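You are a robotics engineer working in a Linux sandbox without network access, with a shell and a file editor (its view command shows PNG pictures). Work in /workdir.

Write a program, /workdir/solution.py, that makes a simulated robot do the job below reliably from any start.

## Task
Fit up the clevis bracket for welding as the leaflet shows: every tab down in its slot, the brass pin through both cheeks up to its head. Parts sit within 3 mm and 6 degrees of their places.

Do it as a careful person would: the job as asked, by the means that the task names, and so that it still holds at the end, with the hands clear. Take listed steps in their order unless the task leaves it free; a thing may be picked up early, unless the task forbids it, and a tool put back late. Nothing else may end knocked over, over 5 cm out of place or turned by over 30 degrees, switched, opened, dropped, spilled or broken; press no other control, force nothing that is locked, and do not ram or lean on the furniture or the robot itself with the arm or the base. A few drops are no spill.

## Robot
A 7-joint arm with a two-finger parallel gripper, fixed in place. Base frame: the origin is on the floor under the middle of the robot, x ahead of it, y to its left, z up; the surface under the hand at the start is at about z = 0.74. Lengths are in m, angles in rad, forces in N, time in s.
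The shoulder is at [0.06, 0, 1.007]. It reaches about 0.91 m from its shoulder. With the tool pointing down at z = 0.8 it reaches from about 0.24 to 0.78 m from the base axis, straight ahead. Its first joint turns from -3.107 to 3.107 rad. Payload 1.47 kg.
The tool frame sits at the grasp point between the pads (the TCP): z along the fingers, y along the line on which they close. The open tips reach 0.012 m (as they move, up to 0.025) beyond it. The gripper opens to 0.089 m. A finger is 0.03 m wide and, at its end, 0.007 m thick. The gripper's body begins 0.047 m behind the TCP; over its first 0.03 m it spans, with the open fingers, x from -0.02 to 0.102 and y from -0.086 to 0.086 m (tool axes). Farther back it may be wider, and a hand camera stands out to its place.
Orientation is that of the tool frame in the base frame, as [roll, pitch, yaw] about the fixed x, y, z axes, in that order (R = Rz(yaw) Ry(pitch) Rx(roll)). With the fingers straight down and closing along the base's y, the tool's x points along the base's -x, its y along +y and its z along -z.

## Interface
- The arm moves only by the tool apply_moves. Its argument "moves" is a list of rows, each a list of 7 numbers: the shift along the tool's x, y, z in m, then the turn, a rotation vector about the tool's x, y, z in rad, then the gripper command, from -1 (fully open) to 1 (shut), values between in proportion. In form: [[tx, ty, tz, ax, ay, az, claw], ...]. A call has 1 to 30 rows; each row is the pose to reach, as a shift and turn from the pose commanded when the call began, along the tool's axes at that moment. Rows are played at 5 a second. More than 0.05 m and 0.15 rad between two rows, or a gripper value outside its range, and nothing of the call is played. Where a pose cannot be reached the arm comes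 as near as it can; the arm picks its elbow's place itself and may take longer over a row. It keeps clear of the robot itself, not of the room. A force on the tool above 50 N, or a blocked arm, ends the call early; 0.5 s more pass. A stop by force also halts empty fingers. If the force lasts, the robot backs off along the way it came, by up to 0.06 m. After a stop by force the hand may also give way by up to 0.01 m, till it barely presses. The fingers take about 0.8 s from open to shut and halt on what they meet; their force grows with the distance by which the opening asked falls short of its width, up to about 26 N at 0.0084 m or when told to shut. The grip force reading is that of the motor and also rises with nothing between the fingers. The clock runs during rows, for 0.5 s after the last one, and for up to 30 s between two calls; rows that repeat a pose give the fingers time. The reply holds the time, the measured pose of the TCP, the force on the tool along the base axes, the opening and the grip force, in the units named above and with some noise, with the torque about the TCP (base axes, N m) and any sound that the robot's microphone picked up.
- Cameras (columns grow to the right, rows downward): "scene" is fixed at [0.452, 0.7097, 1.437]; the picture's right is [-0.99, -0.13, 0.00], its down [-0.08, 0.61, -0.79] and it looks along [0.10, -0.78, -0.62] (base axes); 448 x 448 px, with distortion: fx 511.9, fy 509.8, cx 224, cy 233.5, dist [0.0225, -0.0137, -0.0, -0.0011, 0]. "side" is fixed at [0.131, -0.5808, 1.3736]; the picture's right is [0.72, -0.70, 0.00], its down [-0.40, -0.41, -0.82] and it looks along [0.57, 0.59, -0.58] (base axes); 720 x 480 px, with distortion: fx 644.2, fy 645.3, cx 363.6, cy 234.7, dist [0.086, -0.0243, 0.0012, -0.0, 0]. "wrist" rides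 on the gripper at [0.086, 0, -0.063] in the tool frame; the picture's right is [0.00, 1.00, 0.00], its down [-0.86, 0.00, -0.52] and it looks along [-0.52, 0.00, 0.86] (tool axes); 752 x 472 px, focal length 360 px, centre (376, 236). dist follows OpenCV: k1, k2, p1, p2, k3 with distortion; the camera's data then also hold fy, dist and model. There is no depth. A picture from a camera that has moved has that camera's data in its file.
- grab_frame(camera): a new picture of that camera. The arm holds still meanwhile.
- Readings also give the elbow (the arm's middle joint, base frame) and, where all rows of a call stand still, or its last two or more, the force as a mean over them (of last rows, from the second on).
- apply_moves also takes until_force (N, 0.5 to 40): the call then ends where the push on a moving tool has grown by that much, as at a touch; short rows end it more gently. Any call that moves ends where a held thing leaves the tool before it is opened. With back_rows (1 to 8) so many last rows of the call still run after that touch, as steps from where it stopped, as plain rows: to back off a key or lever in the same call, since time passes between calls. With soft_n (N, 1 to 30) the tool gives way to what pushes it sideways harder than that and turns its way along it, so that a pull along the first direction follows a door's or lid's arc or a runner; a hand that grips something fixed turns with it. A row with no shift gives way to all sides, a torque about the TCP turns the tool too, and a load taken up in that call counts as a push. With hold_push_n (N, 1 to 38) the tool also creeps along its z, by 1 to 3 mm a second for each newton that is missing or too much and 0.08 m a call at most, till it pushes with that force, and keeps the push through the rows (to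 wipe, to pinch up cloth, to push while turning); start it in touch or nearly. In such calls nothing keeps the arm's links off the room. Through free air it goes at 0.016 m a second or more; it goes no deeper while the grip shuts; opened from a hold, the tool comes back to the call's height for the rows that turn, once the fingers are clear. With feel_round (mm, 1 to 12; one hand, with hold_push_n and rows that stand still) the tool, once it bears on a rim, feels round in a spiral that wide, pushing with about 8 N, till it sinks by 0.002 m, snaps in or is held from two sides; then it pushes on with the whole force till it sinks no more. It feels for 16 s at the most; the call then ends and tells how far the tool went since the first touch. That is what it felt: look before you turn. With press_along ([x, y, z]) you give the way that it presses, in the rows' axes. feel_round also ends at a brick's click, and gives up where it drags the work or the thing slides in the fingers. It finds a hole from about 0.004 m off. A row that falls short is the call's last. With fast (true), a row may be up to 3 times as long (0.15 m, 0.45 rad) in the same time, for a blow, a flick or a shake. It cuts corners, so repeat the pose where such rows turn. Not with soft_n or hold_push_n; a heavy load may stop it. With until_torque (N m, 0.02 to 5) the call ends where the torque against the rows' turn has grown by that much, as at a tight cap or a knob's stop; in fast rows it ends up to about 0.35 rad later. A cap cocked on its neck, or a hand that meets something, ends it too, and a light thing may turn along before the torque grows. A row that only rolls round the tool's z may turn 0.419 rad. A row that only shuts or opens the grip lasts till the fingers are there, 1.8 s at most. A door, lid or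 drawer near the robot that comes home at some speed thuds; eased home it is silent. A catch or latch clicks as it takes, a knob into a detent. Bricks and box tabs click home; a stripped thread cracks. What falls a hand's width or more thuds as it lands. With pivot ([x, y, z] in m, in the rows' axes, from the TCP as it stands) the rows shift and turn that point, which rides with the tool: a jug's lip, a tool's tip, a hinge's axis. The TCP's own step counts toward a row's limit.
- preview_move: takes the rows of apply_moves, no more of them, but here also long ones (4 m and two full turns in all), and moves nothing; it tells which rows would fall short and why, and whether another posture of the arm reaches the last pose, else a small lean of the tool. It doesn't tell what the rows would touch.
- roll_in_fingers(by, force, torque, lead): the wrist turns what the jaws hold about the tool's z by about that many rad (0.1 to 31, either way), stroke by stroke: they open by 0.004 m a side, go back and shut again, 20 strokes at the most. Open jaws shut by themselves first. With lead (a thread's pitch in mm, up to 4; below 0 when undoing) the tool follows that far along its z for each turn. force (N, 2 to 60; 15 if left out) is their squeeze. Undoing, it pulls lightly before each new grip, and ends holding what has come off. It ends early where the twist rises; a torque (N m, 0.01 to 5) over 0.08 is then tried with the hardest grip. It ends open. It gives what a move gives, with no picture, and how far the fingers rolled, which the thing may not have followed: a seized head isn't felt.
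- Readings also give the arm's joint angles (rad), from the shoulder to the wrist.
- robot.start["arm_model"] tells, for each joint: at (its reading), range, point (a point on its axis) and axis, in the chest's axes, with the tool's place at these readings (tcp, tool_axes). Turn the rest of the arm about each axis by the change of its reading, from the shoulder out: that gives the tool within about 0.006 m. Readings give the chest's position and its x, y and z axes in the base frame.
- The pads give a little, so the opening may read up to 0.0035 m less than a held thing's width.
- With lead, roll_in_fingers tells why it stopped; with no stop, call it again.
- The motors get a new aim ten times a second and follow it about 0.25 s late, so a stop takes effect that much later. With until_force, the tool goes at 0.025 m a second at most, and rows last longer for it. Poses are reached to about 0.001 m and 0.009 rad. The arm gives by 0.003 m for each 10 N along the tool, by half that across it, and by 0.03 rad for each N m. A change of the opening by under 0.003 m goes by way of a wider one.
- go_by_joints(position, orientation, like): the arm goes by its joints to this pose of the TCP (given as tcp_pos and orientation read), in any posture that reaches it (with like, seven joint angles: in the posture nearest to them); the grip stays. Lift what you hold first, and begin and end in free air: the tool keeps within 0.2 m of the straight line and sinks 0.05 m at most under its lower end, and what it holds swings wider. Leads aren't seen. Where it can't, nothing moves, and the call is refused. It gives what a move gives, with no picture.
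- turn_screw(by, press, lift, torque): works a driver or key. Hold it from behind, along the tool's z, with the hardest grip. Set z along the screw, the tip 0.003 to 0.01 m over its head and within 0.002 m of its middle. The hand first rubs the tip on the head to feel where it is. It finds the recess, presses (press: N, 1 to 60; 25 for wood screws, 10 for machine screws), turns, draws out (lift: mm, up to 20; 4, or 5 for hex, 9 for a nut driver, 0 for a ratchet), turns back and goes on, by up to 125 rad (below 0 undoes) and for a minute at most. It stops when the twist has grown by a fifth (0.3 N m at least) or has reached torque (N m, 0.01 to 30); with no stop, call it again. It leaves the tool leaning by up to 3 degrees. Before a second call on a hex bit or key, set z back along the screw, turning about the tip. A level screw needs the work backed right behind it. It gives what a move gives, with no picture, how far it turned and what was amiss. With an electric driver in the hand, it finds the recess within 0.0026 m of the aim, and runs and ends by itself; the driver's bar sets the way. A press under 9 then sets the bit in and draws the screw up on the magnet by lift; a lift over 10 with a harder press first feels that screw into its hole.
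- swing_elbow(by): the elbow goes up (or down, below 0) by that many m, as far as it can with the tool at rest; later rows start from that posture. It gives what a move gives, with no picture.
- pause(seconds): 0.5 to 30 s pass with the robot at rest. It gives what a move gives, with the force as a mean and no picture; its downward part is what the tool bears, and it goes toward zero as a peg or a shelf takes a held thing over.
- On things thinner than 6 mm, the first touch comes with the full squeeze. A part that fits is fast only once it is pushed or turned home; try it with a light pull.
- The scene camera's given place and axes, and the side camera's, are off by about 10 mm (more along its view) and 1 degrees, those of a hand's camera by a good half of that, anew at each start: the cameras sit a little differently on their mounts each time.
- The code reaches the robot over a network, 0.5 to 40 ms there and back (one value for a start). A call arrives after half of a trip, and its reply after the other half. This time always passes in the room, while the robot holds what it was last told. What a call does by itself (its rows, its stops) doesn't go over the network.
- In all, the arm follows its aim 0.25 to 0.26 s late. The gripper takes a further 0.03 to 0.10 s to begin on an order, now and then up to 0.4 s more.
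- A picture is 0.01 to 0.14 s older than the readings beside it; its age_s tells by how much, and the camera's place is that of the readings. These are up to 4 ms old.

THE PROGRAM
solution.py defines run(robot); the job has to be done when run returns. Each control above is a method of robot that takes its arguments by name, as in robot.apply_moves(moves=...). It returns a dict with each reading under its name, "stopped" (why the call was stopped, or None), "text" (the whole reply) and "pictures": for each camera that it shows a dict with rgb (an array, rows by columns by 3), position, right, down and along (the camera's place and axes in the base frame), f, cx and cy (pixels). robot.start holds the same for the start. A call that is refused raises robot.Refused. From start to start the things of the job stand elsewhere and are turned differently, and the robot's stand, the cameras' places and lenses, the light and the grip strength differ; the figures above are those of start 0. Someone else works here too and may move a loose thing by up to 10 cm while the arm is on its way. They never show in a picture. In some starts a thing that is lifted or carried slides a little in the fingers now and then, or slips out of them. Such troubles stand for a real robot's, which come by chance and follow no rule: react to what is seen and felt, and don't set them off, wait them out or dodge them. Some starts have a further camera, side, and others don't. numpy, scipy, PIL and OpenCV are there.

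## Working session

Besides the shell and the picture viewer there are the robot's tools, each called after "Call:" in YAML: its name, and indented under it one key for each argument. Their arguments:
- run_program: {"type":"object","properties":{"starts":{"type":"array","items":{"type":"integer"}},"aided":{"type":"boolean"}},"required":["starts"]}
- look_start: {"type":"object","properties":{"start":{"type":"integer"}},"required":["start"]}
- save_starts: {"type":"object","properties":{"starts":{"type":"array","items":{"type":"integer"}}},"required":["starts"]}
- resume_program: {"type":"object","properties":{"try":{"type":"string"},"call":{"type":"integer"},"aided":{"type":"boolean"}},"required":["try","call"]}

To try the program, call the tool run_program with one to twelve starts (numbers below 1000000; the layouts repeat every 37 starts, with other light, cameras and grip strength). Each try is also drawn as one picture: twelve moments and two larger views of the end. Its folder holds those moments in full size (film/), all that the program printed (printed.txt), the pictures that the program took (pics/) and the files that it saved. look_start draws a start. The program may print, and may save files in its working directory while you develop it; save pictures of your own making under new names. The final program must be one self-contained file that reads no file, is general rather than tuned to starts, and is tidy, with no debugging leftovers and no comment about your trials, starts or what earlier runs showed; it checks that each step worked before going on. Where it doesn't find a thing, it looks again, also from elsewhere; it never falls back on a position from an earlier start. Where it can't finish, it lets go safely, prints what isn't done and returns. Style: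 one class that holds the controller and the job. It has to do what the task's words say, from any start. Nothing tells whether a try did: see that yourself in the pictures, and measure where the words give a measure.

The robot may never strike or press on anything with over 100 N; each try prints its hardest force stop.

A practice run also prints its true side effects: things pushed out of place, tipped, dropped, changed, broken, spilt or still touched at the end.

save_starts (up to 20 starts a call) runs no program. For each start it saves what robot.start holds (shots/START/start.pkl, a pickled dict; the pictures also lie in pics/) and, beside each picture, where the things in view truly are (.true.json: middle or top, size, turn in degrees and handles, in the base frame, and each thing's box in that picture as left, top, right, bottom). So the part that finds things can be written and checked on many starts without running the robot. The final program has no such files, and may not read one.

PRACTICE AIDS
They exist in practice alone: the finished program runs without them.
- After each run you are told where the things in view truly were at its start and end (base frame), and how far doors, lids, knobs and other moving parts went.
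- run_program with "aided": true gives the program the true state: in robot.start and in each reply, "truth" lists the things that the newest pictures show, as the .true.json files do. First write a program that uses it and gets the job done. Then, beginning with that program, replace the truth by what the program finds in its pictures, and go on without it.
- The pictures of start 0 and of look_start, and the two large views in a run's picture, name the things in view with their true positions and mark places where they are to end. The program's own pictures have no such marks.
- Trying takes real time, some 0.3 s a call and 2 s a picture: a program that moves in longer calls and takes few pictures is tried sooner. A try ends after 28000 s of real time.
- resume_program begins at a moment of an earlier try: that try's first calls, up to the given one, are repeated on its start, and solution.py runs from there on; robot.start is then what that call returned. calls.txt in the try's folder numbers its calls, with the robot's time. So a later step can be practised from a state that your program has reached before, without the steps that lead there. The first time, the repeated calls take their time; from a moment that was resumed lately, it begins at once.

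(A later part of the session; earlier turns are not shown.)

```bash
cd /workdir && cat src/c_job.py
```

```text
# Keeping clear

def obstacle(faces, points):
    return Record(faces=faces, points=points, low=points.min(0) - 0.01, high=points.max(0) + 0.01)


def block(polygon, low, high, shear=(0, 0)):
    """The obstacle between two heights over a polygon, with its top shifted by shear."""
    corners = np.r_[np.insert(polygon, 2, low, axis=1), np.insert(polygon + shear, 2, high, axis=1)]
    return obstacle(planes(corners), corners)


def bulk(shape, pose):
    return obstacle(shape.faces @ inv(pose), apply(pose, np.r_[shape.corners, shape.coarse.at]))


def clearance(tools, width, obstacles, load=np.zeros((0, 3))):
    """How far the hand and the points of its load stay from the obstacles in these poses, up to 0.01 m."""
    cloud = apply(tools, np.r_[hand_points(round(width, 3)), load]).reshape(-1, 3)
    boxes, low, high, least = hand_boxes(width), cloud.min(0), cloud.max(0), 0.01
    for thing in obstacles:
        if (thing.low < high).all() and (thing.high > low).all():
            least = outside(cloud[((cloud > thing.low) & (cloud < thing.high)).all(1)], thing.faces).min(initial=least)
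            local = apply(inv(tools), thing.points).reshape(-1, 1, 3)
            local = local[(np.abs(local[:, 0]) < (0.12, 0.1, 0.26)).all(1) & (local[:, 0, 2] < 0.04)]
            least = (np.abs(local - boxes.mean(2)) - np.ptp(boxes, axis=2) / 2).max(2).min(initial=least)
    return least


def room(shape, pose, grip, obstacles):
    """The clearance of the open hand on its way to or from a grasp of a part in this pose."""
    tool = pose @ grip.pose
    tools = frame(at=np.outer(np.linspace(0, STAND_OFF, 4), way_out(tool))) @ tool
    return clearance(tools, grip.opening, obstacles + [bulk(shape, pose)]) if within_reach(tools).all() else 0


def vantage(target, yaw, back, side, height, tilt=0, roll=0):
    """The aim that puts the camera at a height over the target, that far back from it and to its side."""
    aim = np.r_[0, 0, 0, yaw, tilt, roll]
    aim[:3] = target + frame(Z * yaw)[:3, :3] @ (-back, side, height) - tool_pose(aim)[:3, :3] @ CAMERA
    return reachable(aim)


# The job

def slot(shape, x, y, z, degrees):
    """A part's place on the base plate, from where its foot or its point belongs."""
    return Record(shape=shape, pose=frame(Z * np.radians(degrees), np.array((x, y, z)) * MM) @ frame(at=-shape.foot))


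SLOTS = [slot(WEB, 0, 0, -9, 90), slot(CHEEK, 0, -22, -9, 0), slot(CHEEK, 0, 22, -9, 0),
         *(slot(GUSSET, x, side * 45.5, -9, side * 90) for side in (1, -1) for x in (28, -28)),
         slot(PIN, 0, 50, 50, 90)]
STAND_OFF = 0.045
FRONT = 0.14


class FitUp:
    """Moves the arm, keeps track of the parts and fits them up. A step that fails raises RuntimeError."""

    def __init__(self, robot):
        self.robot = robot
        self.random = np.random.default_rng(0)
        self.bench = 0.74
        self.wood = self.mount = self.base = self.held = self.hold = None
        self.parts = [Record(shape=place.shape, pose=None, lost=True, handled=False) for place in SLOTS]
        self.fixtures, self.failed = [], []
        self.sweeps = 0
        self.opening = OPEN
        self.read(robot.start)
        self.aim = aim_of(self.tool)

    # Moving

    def read(self, reply):
        self.tool = frame(Rotation.from_euler("xyz", reply["orientation"]).as_rotvec(), reply["tcp_pos"])
        self.width = reply["width"]

    def follow(self, aims, **options):
        """Plays the aims as rows, and tells whether the tool got to their end."""
        for some in np.array_split(aims, (len(aims) + 21) // 22):
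            steps = inv(tool_pose(self.aim)) @ tool_pose(some)
            claw = np.full(len(some), 1 - 2 * self.opening / OPEN)
            rows = np.c_[steps[:, :3, 3], Rotation.from_matrix(steps[:, :3, :3]).as_rotvec(), claw]
            reply = self.robot.apply_moves(moves=rows.tolist(), **options)
            self.read(reply)
            self.aim, reached = some[-1].copy(), aim_of(self.tool, some[-1, 3])
            astray = norm(reached[3:] - self.aim[3:]) > 0.04 or "hold_push_n" in options
            short = astray or reply["stopped"] or norm(reached[:3] - self.aim[:3]) > 0.008
            if short:
                self.aim = reached if astray else np.r_[reached[:3], self.aim[3:]]
            if self.held:
                self.held.pose = self.tool @ inv(self.hold.pose)
                if self.width < self.hold.width / 2 or "left the tool" in (reply["stopped"] or ""):
                    part, self.held = self.held, None
                    part.lost = True
                    raise RuntimeError(f"the {part.shape.name} slipped out of the fingers")
            if short:
                return False
        return True

    def shift(self, by, force):
        """Moves the tool straight on, gently, and tells whether it got there without meeting that force."""
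        return self.follow(between([self.aim, self.aim + np.r_[by, 0, 0, 0]], 0.01), until_force=force)

    def error(self, goal, point):
        """The way from where a point of the tool is to where it would be with the tool at its goal."""
        return (goal - self.tool)[:3] @ np.append(point, 1)

    def align(self, goal, point):
        """Takes out the small error with which the arm follows its aim."""
        for _ in range(3):
            error = self.error(goal, point)
            if norm(error) > 0.006:
                raise RuntimeError("the hand didn't get to where it should be")
            if norm(error * (1, 1, 0.5)) < 0.45 * MM:
                break
            self.follow(np.tile(self.aim + np.r_[0.8 * error, 0, 0, 0], (2, 1)))

    def grip(self, opening):
        if opening != self.opening:
            self.opening = opening
            self.follow(np.tile(self.aim, (3, 1)))

    def travel(self, goal):
        """Goes up, over and down to an aim, by the lowest way that is clear of all that is known."""
        load, vias = np.zeros((0, 3)), [None]
        if self.held:
            load = bulk(self.held.shape, inv(self.hold.pose)).points
            load = np.r_[load, load - 0.012 * self.tool[2, :3]]
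            vias += list(apply(self.base.pose, box((-FRONT,), (-FRONT, FRONT), (0,)))[:, :2])
        obstacles = self.obstacles(self.held)
        for rise, via in product(np.arange(0, 0.3, 0.015), vias):
            corners = [self.aim, goal] if via is None else [self.aim, np.r_[via, (self.aim + goal)[2:] / 2], goal]
            level = max(self.aim[2], goal[2]) + rise
            stops = [reachable(np.r_[corner[:2], level, corner[3:]]) for corner in corners]
            if clearance(tool_pose(between(stops, 0.008)), self.width, obstacles, load) > 0.008:
                aims = between([self.aim, *stops, goal], 0.015 if self.held else 0.035)
                if not self.follow(np.r_[aims, [goal]]):
                    raise RuntimeError("the arm stopped on its way")
                return
        raise RuntimeError("no way is clear")

    def stand_by(self):
        """Brings the hand high above the near part of the bench, and the arm into its plain upright posture."""
        place = np.array([0.48, np.clip(self.aim[1], -0.25, 0.25), self.bench + 0.27])
        swing = bearing(place)
        goal = np.r_[place, np.clip(self.aim[3], swing + np.pi / 2, swing + 3 * np.pi / 2), 0, 0]
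        if self.base:
            self.travel(goal)
        orientation = Rotation.from_matrix(tool_pose(goal)[:3, :3]).as_euler("xyz")
        self.read(self.robot.go_by_joints(position=place.tolist(), orientation=orientation.tolist(),
                                          like=[swing, 0.1, 0, 1.8, 0, 1.3, wrist_turn(goal)]))
        self.aim = goal

    # Looking

    def others(self, part=None):
        """The base plate and the parts whose places are known, but for this one."""
        return [self.base] + [other for other in self.parts if other is not part and not other.lost]

    def obstacles(self, part=None):
        return self.fixtures + [bulk(other.shape, other.pose) for other in self.others(part)[1:]]

    def shoot(self):
        return self.robot.grab_frame(camera="wrist")["pictures"]["wrist"], self.tool, self.width

    def look(self):
        return make_view(*self.shoot(), self.wood, self.mount)

    def tour(self, aims):
        """Views from all of the aims, beginning at the end that is nearer."""
        shots = []
        for aim in aims[::-1] if norm(aims[-1] - self.aim) < norm(aims[0] - self.aim) else aims:
            self.travel(aim)
            self.grip(OPEN)
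            shots.append(self.shoot())
        if self.wood is None:
            self.wood = np.median([log_colours(picture["rgb"][:260:3, 200:550:3]) for picture, _, _ in shots], (0, 1, 2))
        return [make_view(*shot, self.wood, self.mount) for shot in shots]

    def sweep(self):
        """Views of the whole bench, each time with the hand turned the other way round."""
        self.sweeps += 1
        yaw = np.pi / 2 if self.sweeps % 2 else 3 * np.pi / 2
        return self.tour([reachable(np.array([0.5 + 0.1 * (k % 2), y, self.bench + 0.3, yaw, 0, 0]))
                          for k, y in enumerate(np.linspace(-0.42, 0.42, 8))])

    def look_at(self, pose, wide=False):
        """Views of a place from several sides."""
        target = np.r_[pose[:2, 3], self.bench]
        stands = [(0.5, 0.10, 0.02, 0.215), (0.5, 0.03, 0.11, 0.215), (1.5, 0.10, -0.02, 0.215)]
        if wide:
            stands = [(0.5, 0.15, 0, 0.27), (0.5, 0.06, 0.1, 0.27), (1, 0.08, 0, 0.27), (1.5, 0.15, -0.03, 0.27)]
        return self.tour([vantage(target, bearing(target) + turn * np.pi, *rest) for turn, *rest in stands])

    def set_up(self):
        """Finds the jig, measures the camera's mount and the base plate, and maps the bench and the parts."""
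        self.wood = None
        survey = self.sweep()
        jigs = [polygon for polygon, area in patches(survey, "jig", self.bench + 0.008, 0.3) if 0.01 < area < 0.04]
        if not jigs:
            raise RuntimeError("the jig wasn't found")
        corners = rectangle(jigs[0])
        length = max(np.diff(corners[:3], axis=0), key=norm)
        rough = frame(Z * np.arctan(-length[0] / length[1]), np.r_[corners.mean(0), self.bench + 0.018])
        stands = [(0.25, 0, 0.05, 0.3, 0), (0.5, 0.06, -0.08, 0, 0.3), (0.75, -0.05, 0, 0.55, 0), (1, 0.06, 0.07, 0, 0),
                  (1.25, 0.06, -0.07, 0, 0), (1.5, 0, 0.06, 0.3, -0.3), (1.75, -0.05, 0.05, 0.55, 0)]
        close = self.tour([vantage(rough[:3, 3], turn * np.pi, back, side, 0.2, *lean) for turn, back, side, *lean in stands])
        measured = calibrate(close, [view for view in survey if shows(view, rough[:3, 3])], rough, self.random)
        if measured is None:
            raise RuntimeError("the base plate wasn't found on the jig")
        self.mount, self.base = measured[0], Record(shape=BASE, pose=measured[1])
        self.bench = self.base.pose[2, 3] - 0.018
        survey = [mounted(view, self.mount) for view in survey]
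        self.map_fixtures(survey)
        self.identify(survey)

    def map_fixtures(self, survey):
        """Notes the bench, the racks and the leaflet. What parts rest on is taken a little low, to get at them."""
        floor, middle = self.bench - 1.7 * MM, self.base.pose[:2, 3]
        self.fixtures = [block(box((0, 1.2), (-1, 1)), 0, floor),
                         block(apply(self.base.pose, BASE.corners)[:, :2], floor, floor + 0.018)]
        self.fixtures += [block(rectangle(polygon), floor, floor + 0.011)
                          for polygon, area in patches(survey, "fixture", self.bench + 0.011, 0.35) if area > 5e-4]
        behind = patches(survey, "steel", self.bench, 1, middle + (0.1, -0.35), middle + (0.5, 0.35))
        self.fixtures += [block(polygon, floor, floor + 0.27, (0.17, 0)) for polygon, area in behind if area > 0.01]

    def spots(self, survey, colour, level):
        """The outlines of the patches on the bench that may be a part which isn't known yet."""
        low, high = self.base.pose[:2, 3] + [(-0.25, -0.45), (0.2, 0.45)]
        known = np.array([other.pose[:2, 3] for other in self.others()])
        return [polygon for polygon, area in patches(survey, colour, self.bench + level, 1, low, high)
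                if 5e-5 < area < 0.008 and norm(known - polygon.mean(0), axis=1).min() > 0.025]

    def identify(self, survey):
        """Gives each part the pose of a patch that it fits best."""
        finds = []
        for colour, shapes in (("steel", (WEB, CHEEK, GUSSET)), ("brass", (PIN,))):
            for polygon in self.spots(survey, colour, 0.025):
                middle = np.r_[polygon.mean(0), self.bench + 0.025]
                views = sorted((view for view in survey if shows(view, middle)),
                               key=lambda view: norm(view.camera[:3, 3] - middle))[:3]
                span = polygon.min(0) - 0.005, polygon.max(0) + 0.005
                fits = [(*locate(views, shape, *span, self.bench, [self.base], self.random, False), shape)
                        for shape in shapes if views]
                finds += sorted(fits, key=lambda fit: fit[1])[-1:]
        for pose, score, shape in sorted(finds, key=lambda fit: -fit[1]):
            part = next((part for part in self.parts if part.lost and part.shape is shape), None)
            if part and score > 0.4 and not overlaps(shape, pose, self.others()):
                part.pose, part.lost = pose, False

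    def confirm(self, part, views):
        """Measures a part near to where it is thought to be, and tells whether the views show it there."""
        shape, others = part.shape, self.others(part)
        seeds = part.pose @ frame(self.random.normal(0, 0.08, (3000, 3)), self.random.normal(0, 0.004, (3000, 3)))
        pose, score = best_fit(views, shape, [part.pose, *search(views, shape, seeds, others, self.random, 2)], others)
        shown = score > (0.35 if shape is PIN else 0.5)
        if shown:
            part.pose = pose
        return shown

    def places(self, part):
        """Where to look for a lost part: round its last place, on the base plate, then wherever something lies."""
        last = self.base.pose if part.pose is None else part.pose
        yield last
        if norm(last[:2, 3] - self.base.pose[:2, 3]) > 0.05:
            yield self.base.pose
        survey = self.sweep()
        middles = [polygon.mean(0) for level in (0.025, 0.005) for polygon in self.spots(survey, part.shape.colour, level)]
        for middle in sorted(middles, key=lambda middle: norm(middle - last[:2, 3]))[:4]:
            yield frame(at=np.r_[middle, self.bench])

    def find(self, part):
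        """Measures a part's pose from close by. If it isn't where it was, it is searched for, fallen or not."""
        if not part.lost and self.confirm(part, self.look_at(part.pose)):
            return
        part.lost, last = True, part.pose
        for place in self.places(part):
            span = place[:2, 3] - 0.12, place[:2, 3] + 0.12
            pose, score = locate(self.look_at(place, wide=True), part.shape, *span, self.bench, self.others(), self.random, True)
            if score > 0.3:
                part.pose = pose
                if self.confirm(part, self.look_at(pose)):
                    part.lost = False
                    return
                part.pose = last
        raise RuntimeError(f"the {part.shape.name} wasn't found")

    def has_slid(self, part):
        """Looks at the part between the fingers. If it has slid, the hold is corrected."""
        view, others = self.look(), self.others(part)
        pads = self.tool @ frame(at=Z * (fingertip(self.width) - 0.01))
        turn, across, down = box(np.linspace(-0.5, 0.5, 21), np.linspace(-6, 6, 7), np.linspace(-3, 24, 19)).T
        sink = -way_out(self.tool) @ self.tool[:3, :3]
        slides = frame(np.outer(turn, Y), (np.outer(down, sink) + np.outer(across, np.cross(Y, sink))) * MM)
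        seeds = pads @ slides @ inv(pads) @ part.pose
        scores = merit([view], [edge_distances(view, others)], part.shape, seeds, MM)
        scores -= 0.3 * np.abs(turn) + 0.01 * np.abs(across)
        doubt = (0.003, 0.02, 0.003, 0.001, 0.0003, 0.003)
        kept, moved = (refine([view], part.shape, pose, others, doubt, pads) for pose in (part.pose, seeds[scores.argmax()]))
        if support([view], part.shape, moved, others) > support([view], part.shape, kept, others) + 0.08:
            kept = moved
        if apart(part.shape, kept, part.pose) < 1.5 * MM:
            return False
        part.pose, self.hold.pose = kept, inv(kept) @ self.tool
        return True

    # Planning

    def occupant(self, place):
        """The part that sits in a slot, if any."""
        goal = self.base.pose @ place.pose
        for part in self.others(self.held):
            if part.shape is place.shape and norm((part.pose - goal)[:3, 3]) < 2 * MM:
                if apart(part.shape, part.pose, goal) < 3.5 * MM:
                    return part
        return None

    def ways_in(self, place):
        """The targets in a slot. A part comes from lead to depth short of its pose, and is pushed along way from there."""
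        along = self.base.pose[:3, 1]
        way, depth, lead, force = -Z, 0.012, 0.019 * Z + 0.012 * np.sign(place.pose[1, 3].round(3)) * along, 10
        if place.shape is PIN:
            way, depth, lead, force = along, 0.081, -0.012 * along, 15
        return [Record(pose=self.base.pose @ place.pose @ twin, way=way, depth=depth, lead=lead, force=force, cost=0)
                for twin in twins(place.shape)]

    def ways_down(self, part):
        """The targets on the bare bench in front of the jig, from which to take a part anew: upright, or else flat."""
        places = apply(self.base.pose, box((-0.17,), np.linspace(-0.2, 0.2, 9), (-0.014,)))
        free = np.min([outside(places, thing.faces) for thing in self.obstacles(part)[1:]], axis=0)
        place = places[np.argmax(np.minimum(free, 0.09) - 0.05 * norm(places - part.pose[:3, 3], axis=1))]
        turns = [(frame(Z * yaw) @ frame(Y * 0.058 * (part.shape is PIN)), 10) for yaw in np.arange(12) * np.pi / 6]
        if part.shape is not PIN:
            turns += [(frame(Z * yaw) @ frame(X * lean), 25) for yaw, lean in box((0, np.pi), (-np.pi / 2, np.pi / 2))]
        return [Record(pose=frame(Z * bearing(place), (*place[:2], self.bench - apply(turn, part.shape.corners)[:, 2].min())) @ turn,
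                       way=-Z, depth=0.006, lead=0.03 * Z, force=4, cost=cost) for turn, cost in turns]

    def plan(self, part, place):
        """The least awkward grasp and target that leave the hand room. A part that is held keeps its grasp."""
        shape, obstacles = part.shape, self.obstacles(part)
        grips = [self.hold] if self.held else [*face_grasps(shape), *rim_grasps(shape)]
        poses = np.array([grip.pose for grip in grips])
        taking = np.zeros(len(grips))
        if not self.held:
            taking += effort(part.pose @ poses) + [grip.cost for grip in grips]
            for tool in self.failed:
                taking += np.exp(-norm((part.pose @ poses - tool) * (3, 3, 3, 100), axis=(1, 2)) ** 2)
        by_rim = np.array([grip.width > shape.thick for grip in grips])
        targets = (self.ways_in(place) if place else []) + self.ways_down(part)
        costs = np.array([np.where(by_rim & (target.cost == 0), np.inf, taking + target.cost + 1.5 * effort(target.pose @ poses))
                          for target in targets])
        best, least, gaps = None, np.inf, {0: 0.01} if self.held else {}
        for t, g in zip(*np.unravel_index(np.argsort(costs, axis=None), costs.shape)):
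            if costs[t, g] >= least:
                break
            if g not in gaps:
                gaps[g] = room(shape, part.pose, grips[g], obstacles)
            gap = gaps[g] if gaps[g] < 2 * MM else min(gaps[g], room(shape, targets[t].pose, grips[g], obstacles))
            cost = costs[t, g] + 200 * max(0.006 - gap, 0)
            if gap >= 2 * MM and cost < least:
                best, least = (grips[g], targets[t]), cost
        if best is None:
            raise RuntimeError(f"the hand has no room to handle the {shape.name}")
        return best

    # Handling

    def pick(self, part, grip):
        """Takes a part, and draws it out of whatever it is in."""
        shape, others = part.shape, self.others(part)
        goal, tips = part.pose @ grip.pose, Z * fingertip(grip.width)
        out = way_out(goal)
        self.failed.append(goal)
        self.grip(grip.opening)
        self.travel(aim_of(frame(at=out * STAND_OFF) @ goal))
        view = self.look()
        if belief([view], shape, refine([view], shape, part.pose, others, np.repeat((0.01, 0.0005), 3)), others) < 0.3:
            raise RuntimeError(f"the {shape.name} is no longer where it was")
        self.align(frame(at=out * STAND_OFF) @ goal, tips)
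        self.shift(-out * STAND_OFF, 10)
        if norm(self.error(goal, tips)) > 0.004:
            raise RuntimeError(f"the fingers didn't get round the {shape.name}")
        self.grip(0)
        if abs(self.width - grip.width) > 0.004:
            raise RuntimeError(f"the fingers didn't shut on the {shape.name}")
        pitch = Rotation.from_matrix((inv(self.tool) @ goal)[:3, :3]).as_rotvec() * Y
        off = self.error(goal, tips) @ self.tool[:3, :3] * (1, 0, 1)
        grip.pose = grip.pose @ inv(frame(pitch, tips + off) @ frame(at=-tips))
        point = apply(inv(self.base.pose) @ part.pose, shape.foot[None])[0]
        threaded = shape is PIN and (np.abs(point - (0, 0.015, 0.05)) < (0.012, 0.045, 0.012)).all()
        self.held, self.hold, part.handled = part, grip, True
        if not self.shift(-part.pose[:3, 0] * (point[1] + 0.04) if threaded else Z * 0.02, 20):
            self.release()
            raise RuntimeError(f"the {shape.name} is stuck")
        self.failed.pop()

    def insert(self, target):
        """Pushes the held part home, feeling for the way in if need be. If it won't go, the hand draws back."""
        goal = target.pose @ self.hold.pose
        hover = frame(at=-target.way * target.depth) @ goal
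        foot = apply(inv(self.hold.pose), self.held.shape.foot[None])[0]
        self.travel(aim_of(frame(at=target.lead) @ hover))
        if self.shift(-target.lead, 8):
            self.align(hover, foot)
            self.shift(target.way * (target.depth + 0.005), target.force)
            if target.cost == 0 and self.error(goal, foot) @ target.way > 2 * MM:
                self.follow(np.tile(self.aim, (4, 1)), hold_push_n=12, feel_round=4,
                            press_along=(target.way @ self.tool[:3, :3]).tolist())
            if self.error(goal, foot) @ target.way < 3 * MM:
                return True
            self.shift(target.way * (self.error(hover, foot) @ target.way), 30)
        self.shift(self.error(hover, foot) + target.lead, 30)
        return False

    def release(self):
        self.held = None
        self.grip(min(self.width + 0.01, OPEN))
        self.shift(way_out(self.tool) * STAND_OFF, 10)

    def deliver(self, part, place):
        """Takes the held part to its slot, or without one to the bench. On the way it checks how the part is held."""
        for _ in range(5):
            target = self.plan(part, place)[1]
            near = frame(at=target.lead - target.way * target.depth) @ target.pose
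            near[0, 3] = min(near[0, 3], self.base.pose[0, 3] - FRONT)
            self.travel(aim_of(near @ self.hold.pose))
            if not self.has_slid(part) and self.insert(target):
                self.release()
                return
        raise RuntimeError(f"the {part.shape.name} won't go where it should")

    def let_go(self):
        """Ends a step that has failed: sets down what is held, opens the fingers and lifts the hand."""
        if self.held:
            with suppress(RuntimeError):
                self.deliver(self.held, None)
        if self.held:
            self.shift(Z * (self.bench - self.tool[2, 3]), 5)
            self.held.lost = True
        self.release()

    # The steps

    def fill(self, place):
        """Takes a part toward its slot: all the way, or to where it can be taken better. Then looks where it is."""
        seated = [self.occupant(other) for other in SLOTS]
        loose = [part for part in self.parts if part.shape is place.shape and not any(part is other for other in seated)]
        part = min(loose, key=lambda part: norm((part.pose - self.base.pose)[:3, 3]) - part.handled)
        self.find(part)
        self.pick(part, self.plan(part, place)[0])
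        self.deliver(part, place)
        self.find(part)

    def unfilled(self):
        return [place for place in SLOTS if not (self.base and self.occupant(place))]

    def advance(self):
        """Does what is due next, and tells whether the bracket has been seen to be complete."""
        self.stand_by()
        if self.base is None:
            self.set_up()
        for part in self.parts:
            if part.lost:
                self.find(part)
        if self.unfilled():
            self.fill(self.unfilled()[0])
            return False
        views = self.look_at(self.base.pose)
        for part in self.parts:
            if not self.confirm(part, views):
                self.find(part)
        return not self.unfilled()

    def work(self):
        faults, setbacks = (RuntimeError, self.robot.Refused), 0
        for _ in range(30):
            try:
                if self.advance():
                    break
            except faults as fault:
                print(f"Setback: {fault}.")
                with suppress(*faults):
                    self.let_go()
                setbacks += 1
                if setbacks == 12:
                    break
        with suppress(*faults):
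            self.stand_by()
        missing = ", ".join(place.shape.name for place in self.unfilled())
        print(f"Not done. Not in place: {missing}." if missing else "The bracket is fitted up.")


def run(robot):
    FitUp(robot).work()
```

```bash
cd /workdir && cat src/z_dev.py src/x_settle.py t_log.py t8.py t_common.py; ls runs; ls runs/015_start0 | head -20
```

```text
# ---- development harness (not part of the final program)
import pickle, time, traceback, builtins
_LOG = open('dbg.txt', 'w'); _EV = []
np.set_printoptions(suppress=True, linewidth=220)
def _p(*a): builtins.print(*a, file=_LOG, flush=True)
def print(*a): _p('PRINT', *a); builtins.print(*a)
def _show(T):
    return f"{(T[:3,3]*1000).round(1)} {np.degrees(Rotation.from_matrix(T[:3,:3]).as_euler('ZXY')).round(1)}"
_best_fit, _locate, _belief = best_fit, locate, belief
def best_fit(views, shape, starts, others):
    pose, score = _best_fit(views, shape, starts, others)
    _p(f'      fit {shape.name} {score:.2f} {_show(pose)} from first {apart(shape, pose, starts[0])*1000:.1f}mm views {[getattr(v,"n",None) for v in views]}')
    return pose, score
_make_view = make_view
def make_view(picture, *a):
    v = _make_view(picture, *a); v.n = picture['n']; return v
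class _Robot:
    def __init__(s, r): s.r = r; s.start = r.start; s.Refused = r.Refused; s.n = 0; s.pic = 0; s.truth = []; s.last = r.start
    def __getattr__(s, name):
        def call(**k):
            o = getattr(s.r, name)(**k); s.n += 1
            if name == 'grab_frame':
                s.pic += 1; o['pictures']['wrist']['n'] = s.pic; s.truth = o.get('truth', [])
            else: s.last = o
            return o
        return call
TEST = globals().get('TEST', {})
class Dev(FitUp):
    def state(s):
        return dict(wood=s.wood, mount=s.mount, base=None if s.base is None else s.base.pose.copy(), bench=s.bench, fixtures=s.fixtures,
                    parts=[(p.shape.name, None if p.pose is None else p.pose.copy(), p.lost, p.handled) for p in s.parts],
                    held=None if s.held is None else [p is s.held for p in s.parts].index(True), hold=None if s.hold is None else dict(vars(s.hold)),
                    aim=s.aim.copy(), opening=s.opening, tool=s.tool, width=s.width, call=s.robot.n)
    def shoot(s):
        o = super().shoot(); p = o[0]
        _EV.append(dict(n=p['n'], picture={k: v for k, v in p.items() if k != 'rgb'}, png=cv2.imencode('.png', p['rgb'])[1], truth=s.robot.truth, **s.state()))
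        return o
    def follow(s, aims, **k):
        try: return super().follow(aims, **k)
        finally:
            o = s.robot.last; g = tool_pose(aims[-1])
            ex = [l for l in o['text'].split('\n') if l.startswith(('heard', 'the tool went', 'row'))]
            _p(f"  c{s.robot.n} t{o['time']:.0f} n{len(aims)} {aims[-1].round(3)} e{((s.tool-g)[:3,3]*1000).round(1)} w{(Rotation.from_matrix((s.tool@inv(g))[:3,:3]).as_rotvec()*1000).round()} F{o['force']} q{np.array(o['joint angles'])[[2,4,5,6]].round(1)} {o['width']}",
               *[f'{a}={b}' for a, b in k.items() if a != 'press_along'], (o['stopped'] or '')[8:58], *ex)
    def truth(s, part):
        T = [t for t in s.robot.truth if part.shape.name in t['name']]
        if T and part.pose is not None:
            c = apply(part.pose, (part.shape.corners.min(0) + part.shape.corners.max(0))[None] / 2)[0]
            t = min(T, key=lambda t: norm(t['centre'] - c))
            _p('      truth', t['centre'], t['yaw'], t['tilt'], 'est-true', ((c - t['centre']) * 1000).round(1))
    def find(s, part):
        _p(f'FIND {part.shape.name} lost={part.lost} c{s.robot.n}'); t = time.process_time()
        try: super().find(part)
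        finally: _p(f'   found rel {_show(inv(s.base.pose) @ part.pose) if part.pose is not None else None} cpu {time.process_time()-t:.1f}'); s.truth(part)
    def has_slid(s, part):
        before = part.pose; o = super().has_slid(part)
        _p(f'   SLID {o} pic {s.robot.pic} {_show(inv(before) @ part.pose)}'); s.truth(part); return o
    def plan(s, part, place):
        t = time.process_time(); g, tg = super().plan(part, place); ob = s.obstacles(part)
        _p(f'PLAN {part.shape.name} pick {aim_of(part.pose @ g.pose).round(3)} put {aim_of(tg.pose @ g.pose).round(3)} width {g.width:.3f} cost {g.cost:.2f} {tg.cost} room {room(part.shape, part.pose, g, ob)*1000:.1f} {room(part.shape, tg.pose, g, ob)*1000:.1f} cpu {time.process_time()-t:.1f}')
        return g, tg
    def pick(s, part, grip):
        global belief
        def belief(*a):
            o = _belief(*a); _p(f'   pregrasp belief {o:.2f} pic {s.robot.pic}'); return o
        p0 = grip.pose
        try: super().pick(part, grip)
        finally: belief = _belief
        _p('   PICKED', _show(inv(p0) @ s.hold.pose)); s.hook('picked', part)
    def insert(s, target):
        part = s.held; s.hook('insert', part); o = super().insert(target)
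        _p('   INSERT', o, 'foot', ((apply(part.pose, part.shape.foot[None]) - apply(target.pose, part.shape.foot[None]))[0] * 1000).round(1)); return o
    def set_up(s):
        super().set_up(); _p('BASE', _show(s.base.pose), 'mount', _show(s.mount), [p.lost for p in s.parts])
    def hook(s, what, part): pass
    LIMIT = 3; nset = 0
    def let_go(s):
        s.nset += 1
        if s.nset > s.LIMIT: raise _Abort()
        super().let_go()
class _Abort(Exception): pass
def run(robot):
    job = (globals().get('Test') or Dev)(_Robot(robot))
    try: job.work()
    except _Abort: print('aborted')
    except Exception: _p(traceback.format_exc()); raise
    finally:
        _p('END', job.robot.last['time'], 'cpu', time.process_time()); pickle.dump(_EV, open('log.pkl', 'wb'))


class Test(Dev):
    def work(s):
        s.stand_by(); s.wood=np.zeros(3)
        B=np.array([.575,0,.758])
        for turn,tilt,roll,side in ((0.25,0.3,0,.05),(0.5,0,0.3,-.03),(0.75,0.55,0,0),(1,0,0,.07),(1.25,0,0,-.07),(1.5,0.3,-0.3,0),(1.75,0.55,0,.05)):
            s.travel(vantage(B,turn*np.pi,0.2*np.tan(0.33-tilt),side-0.2*np.tan(roll),0.2,tilt,roll))
            s.shoot(); time.sleep(.3); s.shoot(); s.read(s.robot.pause(seconds=.5)); s.shoot()
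from t_common import *
exec(open('/workdir/src/c_job.py').read())
SH=dict(web=WEB,cheek=CHEEK,gusset=GUSSET,pin=PIN)
class Log:
    def __init__(s,path): s.E={e['n']:e for e in pickle.load(open('/workdir/runs/'+path+'/log.pkl','rb'))}; s.wood=[e['wood'] for e in s.E.values() if e['wood'] is not None][0]
    def view(s,n,mount='own'):
        e=s.E[n]; p=dict(e['picture'],rgb=cv2.imdecode(e['png'],1))
        v=make_view(p,e['tool'],e['width'],s.wood,e['mount'] if isinstance(mount,str) else mount); v.rgb=p['rgb']; v.n=n; return v
    def job(s,n):
        e=s.E[n]; J=FitUp(Record(start=dict(orientation=[0,0,0],tcp_pos=[0,0,0],width=0)))
        for k in ('wood','mount','bench','fixtures','aim','opening','tool','width'): setattr(J,k,e[k])
        J.base=Record(shape=BASE,pose=e['base']); J.parts=[Record(shape=SH[a],pose=b,lost=c,handled=d) for a,b,c,d in e['parts']]
        if e['held'] is not None: J.held=J.parts[e['held']]; J.hold=Record(**e['hold'])
        return J
def sheet(ims,cols,path='v/a.png',scale=1):
    ims=list(ims); ims+=[ims[0]*0]*(-len(ims)%cols)
    im=np.vstack([np.hstack(ims[i:i+cols]) for i in range(0,len(ims),cols)])
    cv2.imwrite('/workdir/'+path,cv2.resize(im,None,fx=scale,fy=scale,interpolation=cv2.INTER_AREA))
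def crop(v,things,at,size=110,scale=3,edges=False):
    im=draw(v,things,scale,edges); c=(project(v,np.array([at]))[0]*scale).astype(int); r=size*scale
    im=np.pad(im,((r,r),(r,r),(0,0))); c=c.clip(0,np.array(v.rgb.shape[1::-1])*scale); return im[c[1]:c[1]+2*r,c[0]:c[0]+2*r].copy()
from t_common import *
exec(open('/workdir/src/c_job.py').read())
cal=pickle.load(open('cal12.pkl','rb'))
def fake(s):
    m,b=cal[s]; L,V,w=loadrun(f'runs/012_start{s}',m,8)
    J=FitUp(Record(start=L[0][2])); J.wood=w; J.mount=m; J.base=Record(shape=BASE,pose=b); J.bench=b[2,3]-.018
    J.map_fixtures(V); return J,V,L
if __name__=='__main__':
  for s in map(int,sys.argv[1:]):
    J,V,L=fake(s); b=J.base.pose; t=time.time(); J.identify(V); print(s,show(b),'identify',round(time.time()-t,1),[p.lost for p in J.parts])
    print([((f.low+.01-b[:3,3]).round(3),(f.high-.01-b[:3,3]).round(3)) for f in J.fixtures[2:]])
    jig=[p for p,a in patches(V,'jig',.748,.3) if .01<a<.04]; print(rectangle(jig[0]).mean(0)-b[:2,3])
    def follow(aims,**k):
        J.path=aims; J.aim=aims[-1].copy(); J.tool=tool_pose(J.aim); return True
    J.follow=follow
    for place in SLOTS:
        seated=[J.occupant(o) for o in SLOTS]
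        part=min([p for p in J.parts if p.shape is place.shape and not any(p is o for o in seated)],key=lambda p:norm((p.pose-b)[:3,3]))
        t=time.time(); g,tg=J.plan(part,place); ob=J.obstacles(part)
        print(part.shape.name,round(time.time()-t,2),'pick',aim_of(part.pose@g.pose).round(3),'put',aim_of(tg.pose@g.pose).round(3),'cost',round(g.cost,2),tg.cost,'room',round(room(part.shape,part.pose,g,ob)*1000,1),round(room(part.shape,tg.pose,g,ob)*1000,1))
        J.aim=aim_of(frame(at=Z*.02)@part.pose@g.pose); J.tool=tool_pose(J.aim); J.held,J.hold,J.width=part,g,g.width
        above=frame(at=tg.lead-tg.way*tg.depth)@tg.pose; near=above.copy(); near[0,3]=b[0,3]-FRONT
        for goal in (near,above):
            t=time.time(); J.travel(aim_of(goal@g.pose)); low=(tool_pose(J.path)@inv(g.pose)@np.append(part.shape.foot,1))[:,2]
            print('     rows',len(J.path),'foot top',round(low.max()-J.bench,3),round(time.time()-t,2))
        J.held=None; part.pose=tg.pose
import pickle,time,sys
exec(open('/workdir/src/a_geometry.py').read()); exec(open('/workdir/src/b_vision.py').read())
np.set_printoptions(suppress=True,linewidth=200)
def draw(view,things,scale=2,edges_too=False):
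    im=cv2.resize(view.rgb[...,::-1],None,fx=scale,fy=scale,interpolation=cv2.INTER_CUBIC)
    im=(255*(im/255.)**.75).astype(np.uint8)
    if edges_too:
        for p in view.points: im[int((p[1]+.5)*scale)%len(im),int((p[0]+.5)*scale)%im.shape[1]]=(255,255,0)
    for t in things:
        sh,px,an,le=visible(view,t.shape,t.pose,[o for o in things if o is not t])
        for p in px: cv2.circle(im,(int((p[0]+.5)*scale),int((p[1]+.5)*scale)),1 if scale>2 else 0,(0,255,0),-1)
    return im
def toolof(r): return frame(Rotation.from_euler('xyz',r['orientation']).as_rotvec(),r['tcp_pos'])
def woodof(P): return np.median(np.concatenate([log_colours(p['rgb'][:260:3,200:550:3]).reshape(-1,3) for p in P]),0)
def mk(l,wood,mount):
    p=l[1]['pictures']['wrist']; v=make_view(p,toolof(l[2]),l[2]['width'],wood,mount); v.rgb=p['rgb']; return v
def loadrun(path,mount=None,n=None):
    L=pickle.load(open(path+'/log.pkl','rb'))
    wood=woodof([l[1]['pictures']['wrist'] for l in L[:8]])
    return L,[mk(l,wood,mount) for l in L[:n]],wood
def show(T): return (T[:3,3]*1000).round(2),np.degrees(Rotation.from_matrix(T[:3,:3]).as_euler('ZYX')).round(2)
def truths(B):
    B=np.array([round(B[0]/.025)*.025,round(B[1]/.025)*.025,.743]); out=[]
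    for sh,at,yaw in [(CHEEK,(0,.235,0),0),(CHEEK,(0,.293,0),0),(WEB,(0,.179,0),np.pi/2)]+[(GUSSET,(.0555,y,0),0) for y in (-.169,-.223,-.277,-.331)]+[(PIN,(-.045,-.212+.048,.023),np.pi/2)]:
        out.append(Record(shape=sh,pose=frame(Z*yaw,B+at)@frame(at=-sh.foot)))
    return out
003_start5
004_start0
005_start0
006_start0
007_start0
008_start0
009_start1
009_start10
009_start13
009_start2
009_start3
009_start9
010_start11
010_start12
010_start14
010_start39
010_start4
010_start5
010_start50
010_start6
010_start7
010_start8
011_start0
012_start0
012_start1
012_start17
012_start18
012_start3
012_start39
012_start50
012_start7
013_start0
014_start0
014_start7
015_start0
015_start17
calls.txt
dbg.txt
film
film.png
log.pkl
pics
printed.txt
solution.py
```

```bash
cd /workdir && awk '/FIND pin/{f=1} f' runs/015_start0/dbg.txt | cut -c1-230 | head -90
```

```text
FIND pin lost=False c284
  c285 t535 n12 [ 0.517 -0.199  0.892  4.273  0.     0.   ] e[-0.8  0.8  0.8] w[-1.  5.  1.] F[-0.1, -0.8, -0.2] q[-0.3  0.1  0.9 -1.6] 0.0884 
  c288 t542 n30 [ 0.453 -0.123  0.892  1.132  0.     0.   ] e[ 0.4 -0.1 -0.1] w[ 2. -1.  1.] F[-0.6, -0.9, 0.7] q[-0.3 -0.   0.9  1.7] 0.0887 
  c290 t544 n7 [ 0.505 -0.225  0.892  1.132  0.     0.   ] e[-0.6 -0.2  0.3] w[2. 1. 1.] F[-0.2, -0.4, -0.1] q[-0.3  0.1  0.9  1.5] 0.0887 
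      fit pin 0.69 [ 529.5 -220.4  764.7] [89.8  0.   0.7] from first 1.2mm views [72, 73, 74]
   found rel [ -44.6 -221.1    7.1] [89.9  0.   0.7] cpu 1.8
      truth [0.53, -0.212, 0.766] -91.0 90 est-true [-0.5  1.6 -1.4]
PLAN pin pick [ 0.529 -0.257  0.777  1.567  0.011 -0.   ] put [ 0.574 -0.044  0.82   1.57  -0.     0.   ] width 0.024 cost 0.00 0 room 3.9 3.6 cpu 0.0
  c292 t548 n3 [ 0.505 -0.225  0.892  1.132  0.     0.   ] e[-0.6  0.   0.4] w[ 2. -1.  1.] F[1.0, -0.7, 0.4] q[-0.3  0.1  0.9  1.5] 0.0395 
  c293 t550 n8 [ 0.529 -0.257  0.822  1.567  0.011 -0.   ] e[-0.7  0.3  0.9] w[ 1. -2.  2.] F[-1.0, -0.6, -0.1] q[-0.3  0.1  0.8  1. ] 0.0395 
   pregrasp belief 0.47 pic 75
  c295 t551 n2 [ 0.53  -0.257  0.821  1.567  0.011 -0.   ] e[ 0.  -0.4  0.6] w[-1. -2.  2.] F[0.2, -0.7, -0.3] q[-0.3  0.2  0.8  1. ] 0.0395 
  c296 t552 n2 [ 0.529 -0.256  0.822  1.567  0.011 -0.   ] e[-0.4 -0.3  0. ] w[-1. -2.  2.] F[0.5, 0.9, 0.7] q[-0.3  0.2  0.8  1. ] 0.0395 
  c297 t554 n5 [ 0.529 -0.256  0.777  1.567  0.011 -0.   ] e[-0.2 -0.7 -1.1] w[-1. -2.  4.] F[0.2, 0.1, 0.0] q[-0.3  0.2  0.7  0.9] 0.0395 until_force=10 
  c298 t556 n3 [ 0.529 -0.256  0.777  1.567  0.011 -0.   ] e[ 0.1 -0.6 -1.1] w[-1. -2.  4.] F[1.3, 0.8, -0.5] q[-0.3  0.2  0.7  0.9] 0.0235 
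  c299 t557 n3 [ 0.529 -0.256  0.797  1.567  0.011 -0.   ] e[-1.2 -0.6 -0.6] w[-3. -2.  3.] F[0.3, -1.2, -1.9] q[-0.3  0.2  0.7  0.9] 0.0235 until_force=20 
   PICKED [0.3 0.  1.6] [-0.  0.  0.]
PRINT Setback: the hand has no room to handle the pin.
  c300 t559 n6 [ 0.529 -0.256  0.74   1.567  0.011 -0.   ] e[ 0.2 -0.4 35.4] w[-2. -2.  2.] F[0.7, 1.4, -0.4] q[-0.3  0.2  0.7  0.9] 0.0235 until_force=5 in row 4: the force on the tool changed by as much
  c301 t560 n3 [ 0.53  -0.257  0.776  1.567  0.011 -0.   ] e[-1.1  0.6  0. ] w[-2. -2.  2.] F[-0.1, 0.5, 0.3] q[-0.3  0.2  0.7  0.9] 0.0336 
  c302 t563 n5 [ 0.53  -0.257  0.821  1.567  0.011 -0.   ] e[ 0.5 -0.6  0.4] w[-3. -4.  2.] F[0.4, 0.1, 0.7] q[-0.3  0.2  0.8  1. ] 0.0336 until_force=10 
  c303 t565 n10 [ 0.48  -0.25   1.01   1.567  0.     0.   ] e[-0.5  0.  -2.1] w[-2. -1.  1.] F[0.7, -0.3, -0.1] q[-0.4  0.   1.2  1. ] 0.0336 
FIND pin lost=True c304
  c305 t568 n8 [ 0.502 -0.278  0.947  1.132  0.     0.   ] e[-1.  -1.5 -1.6] w[-0.  2.  0.] F[0.0, 0.8, 0.3] q[-0.1  0.   1.1  1.4] 0.0336 
  c306 t570 n3 [ 0.502 -0.278  0.947  1.132  0.     0.   ] e[-0.9 -1.6 -0.9] w[-0.  2.  0.] F[0.7, -0.5, 0.5] q[-0.1  0.   1.1  1.4] 0.0886 
  c308 t572 n7 [ 0.45  -0.154  0.947  1.132  0.     0.   ] e[-0.6 -0.8  1.4] w[-0.  2.  0.] F[-0.8, -0.2, 0.1] q[-0.  -0.   1.   1.6] 0.0886 
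  c310 t576 n17 [ 0.524 -0.218  0.947  2.703  0.     0.   ] e[ 0.4  0.4 -0.9] w[0. 2. 2.] F[0.1, 0.7, 0.2] q[-0.1  0.   1.1 -0. ] 0.0886 
  c312 t580 n17 [ 0.53  -0.15   0.947  4.274  0.     0.   ] e[-0.6 -0.4 -0.2] w[-3. -2.  1.] F[-0.1, -0.5, 0.4] q[ 0.1 -0.   1.1 -1.4] 0.0886 
      fit pin 0.65 [ 529.1 -220.9  764.7] [90.1  0.  -0.1] from first 0.9mm views [76, 77, 78, 79]
  c314 t586 n6 [ 0.517 -0.2    0.892  4.272  0.     0.   ] e[ 0.6 -0.8  1.2] w[-1.  1.  2.] F[0.1, -0.7, 0.8] q[ 0.1 -0.   0.9 -1.5] 0.0886 
  c317 t593 n30 [ 0.453 -0.123  0.892  1.131  0.     0.   ] e[-0.3  0.2 -0.6] w[-3. -2. -1.] F[0.3, -0.7, -0.7] q[0.1 0.  0.9 1.7] 0.0886 
  c319 t595 n7 [ 0.505 -0.225  0.892  1.131  0.     0.   ] e[-0.6  0.1 -0.5] w[-3. -2. -1.] F[0.0, -0.1, -0.2] q[-0.   0.   0.9  1.5] 0.0886 
      fit pin 0.68 [ 529.4 -220.8  764.8] [90.   0.   0.3] from first 0.4mm views [80, 81, 82]
   found rel [ -44.7 -221.5    7.2] [90.1  0.   0.3] cpu 6.4
      truth [0.53, -0.212, 0.766] -169.0 90 est-true [-0.6  1.2 -1.3]
FIND pin lost=False c320
  c321 t599 n4 [ 0.505 -0.225  0.892  1.131  0.     0.   ] e[-0.9 -0.1 -0.6] w[-3. -2. -2.] F[-0.4, 0.5, 0.3] q[-0.   0.   0.9  1.5] 0.0886 
  c323 t601 n7 [ 0.454 -0.123  0.892  1.131  0.     0.   ] e[-1.8 -0.6  0.8] w[-3. -2. -2.] F[-1.0, 0.5, 0.4] q[0.1 0.  0.9 1.7] 0.0886 
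  c326 t608 n30 [ 0.517 -0.2    0.892  4.273  0.     0.   ] e[-0.6 -0.7 -0.1] w[ 0.  1. -2.] F[-0.6, 0.1, -0.3] q[ 0.  -0.   0.9 -1.5] 0.0886 
      fit pin 0.68 [ 529.4 -220.7  764.6] [90.1  0.   0.2] from first 0.2mm views [83, 84, 85]
   found rel [ -44.7 -221.4    7. ] [90.1  0.   0.2] cpu 2.6
      truth [0.53, -0.212, 0.766] -169.0 90 est-true [-0.6  1.3 -1.4]
PLAN pin pick [ 0.529 -0.257  0.777  1.572  0.003  0.   ] put [ 0.574 -0.044  0.82   1.57  -0.     0.   ] width 0.024 cost 0.00 0 room 3.7 3.6 cpu 0.0
  c328 t612 n3 [ 0.517 -0.2    0.892  4.273  0.     0.   ] e[-0.7 -0.7 -0.1] w[ 0.  1. -2.] F[0.2, 0.0, -0.1] q[ 0.  -0.   0.9 -1.5] 0.0402 
  c330 t620 n27 [ 0.529 -0.257  0.822  1.572  0.003  0.   ] e[0.5 1.3 0.7] w[-1.  2.  3.] F[-0.4, 0.3, -0.7] q[-0.2  0.1  0.8  1. ] 0.0402 
   pregrasp belief 0.44 pic 86
  c332 t622 n2 [ 0.529 -0.258  0.821  1.572  0.003  0.   ] e[0.  0.8 0.7] w[-1.  2.  3.] F[-0.1, 0.2, 0.6] q[-0.2  0.1  0.8  1. ] 0.0402 
  c333 t624 n5 [ 0.529 -0.258  0.776  1.572  0.003  0.   ] e[-0.1  0.1  1. ] w[-1.  2.  1.] F[-0.1, -0.5, 0.3] q[-0.2  0.1  0.7  1. ] 0.0402 until_force=10 
  c334 t626 n3 [ 0.529 -0.258  0.776  1.572  0.003  0.   ] e[0.4 0.2 1.2] w[-1.  0.  1.] F[1.9, 0.2, 0.1] q[-0.2  0.1  0.7  1. ] 0.0234 
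  c335 t627 n3 [ 0.529 -0.258  0.796  1.572  0.003  0.   ] e[-0.6 -0.7 -0.4] w[-3.  2.  2.] F[0.2, 0.7, -2.7] q[-0.2  0.1  0.7  1. ] 0.0234 until_force=20 
   PICKED [ 0.7  0.  -0.7] [-0.   0.   0.1]
PLAN pin pick [ 0.528 -0.259  0.796  1.574  0.006  0.002] put [ 0.574 -0.045  0.82   1.57   0.001  0.   ] width 0.024 cost 0.00 0 room 8.2 4.3 cpu 0.0
  c336 t630 n15 [ 0.434 -0.138  0.82   1.57   0.001  0.   ] e[-0.5  0.7 -0.2] w[-1.  0.  3.] F[-0.5, 0.5, -2.3] q[-0.2  0.   0.6  1.2] 0.0234 
   SLID False pic 87 [-0.  0.  0.] [-0.  0.  0.]
      truth [0.434, -0.091, 0.809] -171.0 90 est-true [-0.3  1.3 -1.6]
  c338 t634 n15 [ 0.574 -0.138  0.82   1.57   0.001  0.   ] e[-0.5  0.6 -0.8] w[-1.  0.  3.] F[-0.2, 0.2, -1.7] q[-0.1  0.1  0.8  1.3] 0.0234 
  c339 t636 n2 [ 0.574 -0.126  0.82   1.57   0.001  0.   ] e[-0.2  0.3 -0.7] w[-1.  0.  3.] F[-0.2, 0.8, -1.9] q[-0.1  0.1  0.8  1.3] 0.0234 until_force=8 
  c340 t636 n2 [ 0.575 -0.126  0.821  1.57   0.001  0.   ] e[0.4 0.5 0.1] w[-1.  0.  3.] F[0.0, -0.3, -2.3] q[-0.1  0.1  0.8  1.3] 0.0234 
  c341 t638 n2 [ 0.574 -0.126  0.82   1.57   0.001  0.   ] e[ 0.8 -0.5 -0.5] w[-1.  0.  3.] F[-0.2, 0.2, -1.9] q[-0.1  0.1  0.8  1.3] 0.0234 
  c342 t638 n2 [ 0.574 -0.125  0.821  1.57   0.001  0.   ] e[ 0.3 -0.2 -0.1] w[-1.  0.  3.] F[-0.2, -0.2, -2.2] q[-0.1  0.1  0.8  1.3] 0.0234 
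  c343 t642 n9 [ 0.574 -0.039  0.821  1.57   0.001  0.   ] e[ 0.4 -1.3 -0.2] w[-6.  2.  3.] F[-0.3, -2.3, -4.7] q[-0.1  0.   0.8  1.5] 0.0234 until_force=15 
   INSERT True foot [-0.3  3.9 -0.3]
  c344 t644 n3 [ 0.574 -0.039  0.821  1.57   0.001  0.   ] e[ 0.7 -0.3  0.4] w[-1.  1.  3.] F[0.5, 0.9, 0.1] q[-0.1  0.   0.8  1.5] 0.0327 
  c345 t646 n5 [ 0.574 -0.039  0.866  1.57   0.001  0.   ] e[ 0.5  0.7 -0.9] w[-1.  1.  3.] F[0.4, 0.1, 0.0] q[-0.1  0.   0.9  1.5] 0.0327 until_force=10 
FIND pin lost=False c345
  c346 t647 n4 [ 0.554 -0.017  0.892  1.564  0.     0.   ] e[ 0.3  0.3 -0.9] w[-0. -1. -1.] F[-0.9, -0.4, 0.0] q[-0.1  0.   0.9  1.5] 0.0327 
  c347 t649 n3 [ 0.554 -0.017  0.892  1.564  0.     0.   ] e[ 0.4  0.3 -0.9] w[-0. -1. -1.] F[-0.5, -0.7, 0.3] q[-0.1  0.   0.9  1.5] 0.0886 
  c349 t651 n7 [0.465 0.053 0.892 1.564 0.    0.   ] e[-1.3  0.8 -0.7] w[-2. -1. -1.] F[0.2, 0.5, -0.2] q[-0.  -0.   0.9  1.7] 0.0886 
  c352 t658 n30 [0.554 0.011 0.892 4.706 0.    0.   ] e[-0.3  0.4  0.1] w[-1.  0.  4.] F[0.1, -0.6, 0.1] q[-0.  -0.   0.9 -1.5] 0.0886 
      fit pin 0.56 [574.7  -9.5 805.9] [90.3  0.  -0.3] from first 6.2mm views [88, 89, 90]
   found rel [  0.3 -10.2  48.3] [90.3  0.  -0.3] cpu 2.6
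      truth [0.575, -0.001, 0.807] -180.0 90 est-true [-0.4  1.5 -1. ]
  c354 t663 n9 [0.48  0.011 1.01  4.706 0.    0.   ] e[ 0.9 -0.  -1.1] w[-1.  0.  2.] F[0.1, -0.6, 0.8] q[ 0.  -0.   1.2 -1.5] 0.0886 
FIND pin lost=False c355
  c356 t666 n9 [0.555 0.005 0.892 4.694 0.    0.   ] e[-1.9  0.7 -0. ] w[-2. -0. -2.] F[0.6, -0.7, 0.3] q[-0.1  0.   0.9 -1.6] 0.0886 
  c359 t674 n30 [0.466 0.049 0.892 1.552 0.    0.   ] e[ 0.5 -0.1  0.4] w[ 2. -4.  2.] F[-0.1, 0.0, 0.1] q[-0.1 -0.   0.9  1.7] 0.0886 
  c361 t676 n7 [ 0.554 -0.023  0.892  1.552  0.     0.   ] e[-1.  -0.2  1.3] w[ 2. -4.  2.] F[-0.8, 0.4, -0.4] q[-0.2  0.   0.9  1.5] 0.0886 
      fit pin 0.54 [574.7  -9.4 806.2] [89.9  0.   0. ] from first 0.5mm views [91, 92, 93]
   found rel [  0.3 -10.   48.6] [90.  0.  0.] cpu 2.5
      truth [0.575, -0.001, 0.807] -180.0 90 est-true [-0.3  1.6 -0.8]
PLAN pin pick [ 0.575 -0.046  0.818  1.57   0.    -0.   ] put [ 0.574 -0.044  0.82   1.57  -0.     0.   ] width 0.024 cost 0.00 0 room 2.2 3.6 cpu 0.1
  c363 t680 n3 [ 0.554 -0.023  0.892  1.552  0.     0.   ] e[-0.3  0.2  1.3] w[ 2. -4.  2.] F[-0.7, 0.2, 1.2] q[-0.2  0.   0.9  1.5] 0.0403 
  c364 t681 n4 [ 0.575 -0.046  0.863  1.57   0.    -0.   ] e[-0.3 -0.3  0.4] w[ 0. -4.  0.] F[0.2, 0.2, 0.6] q[-0.2  0.1  0.9  1.4] 0.0403 
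   pregrasp belief 0.49 pic 94
  c366 t684 n5 [ 0.575 -0.046  0.818  1.57   0.    -0.   ] e[-0.2  1.1 -0.6] w[ 0. -4.  0.] F[0.5, -0.4, 0.4] q[-0.2  0.1  0.7  1.4] 0.0403 until_force=10 
  c367 t686 n3 [ 0.575 -0.046  0.818  1.57   0.    -0.   ] e[-0.1  1.2  0.7] w[ 0. -4.  0.] F[-0.9, 0.8, -0.9] q[-0.2  0.1  0.7  1.4] 0.0234 
  c368 t690 n9 [ 0.575 -0.134  0.818  1.57   0.    -0.   ] e[0.6 0.3 1.3] w[-2. -4.  0.] F[-0.5, 0.4, -0.2] q[-0.2  0.1  0.8  1.2] 0.0231 until_force=20 
   PICKED [-1.2  0.  -0.7] [-0.  0. -0.]
PLAN pin pick [ 0.575 -0.134  0.82   1.57   0.002 -0.004] put [ 0.574 -0.043  0.82   1.57  -0.     0.   ] width 0.024 cost 0.00 0 room 8.2 2.5 cpu 0.0
  c369 t694 n15 [ 0.434 -0.136  0.82   1.57  -0.     0.   ] e[-0.2 -0.3  0.1] w[-2. -4. -0.] F[0.4, -0.3, -1.6] q[-0.3  0.   0.6  1.2] 0.0231 
```

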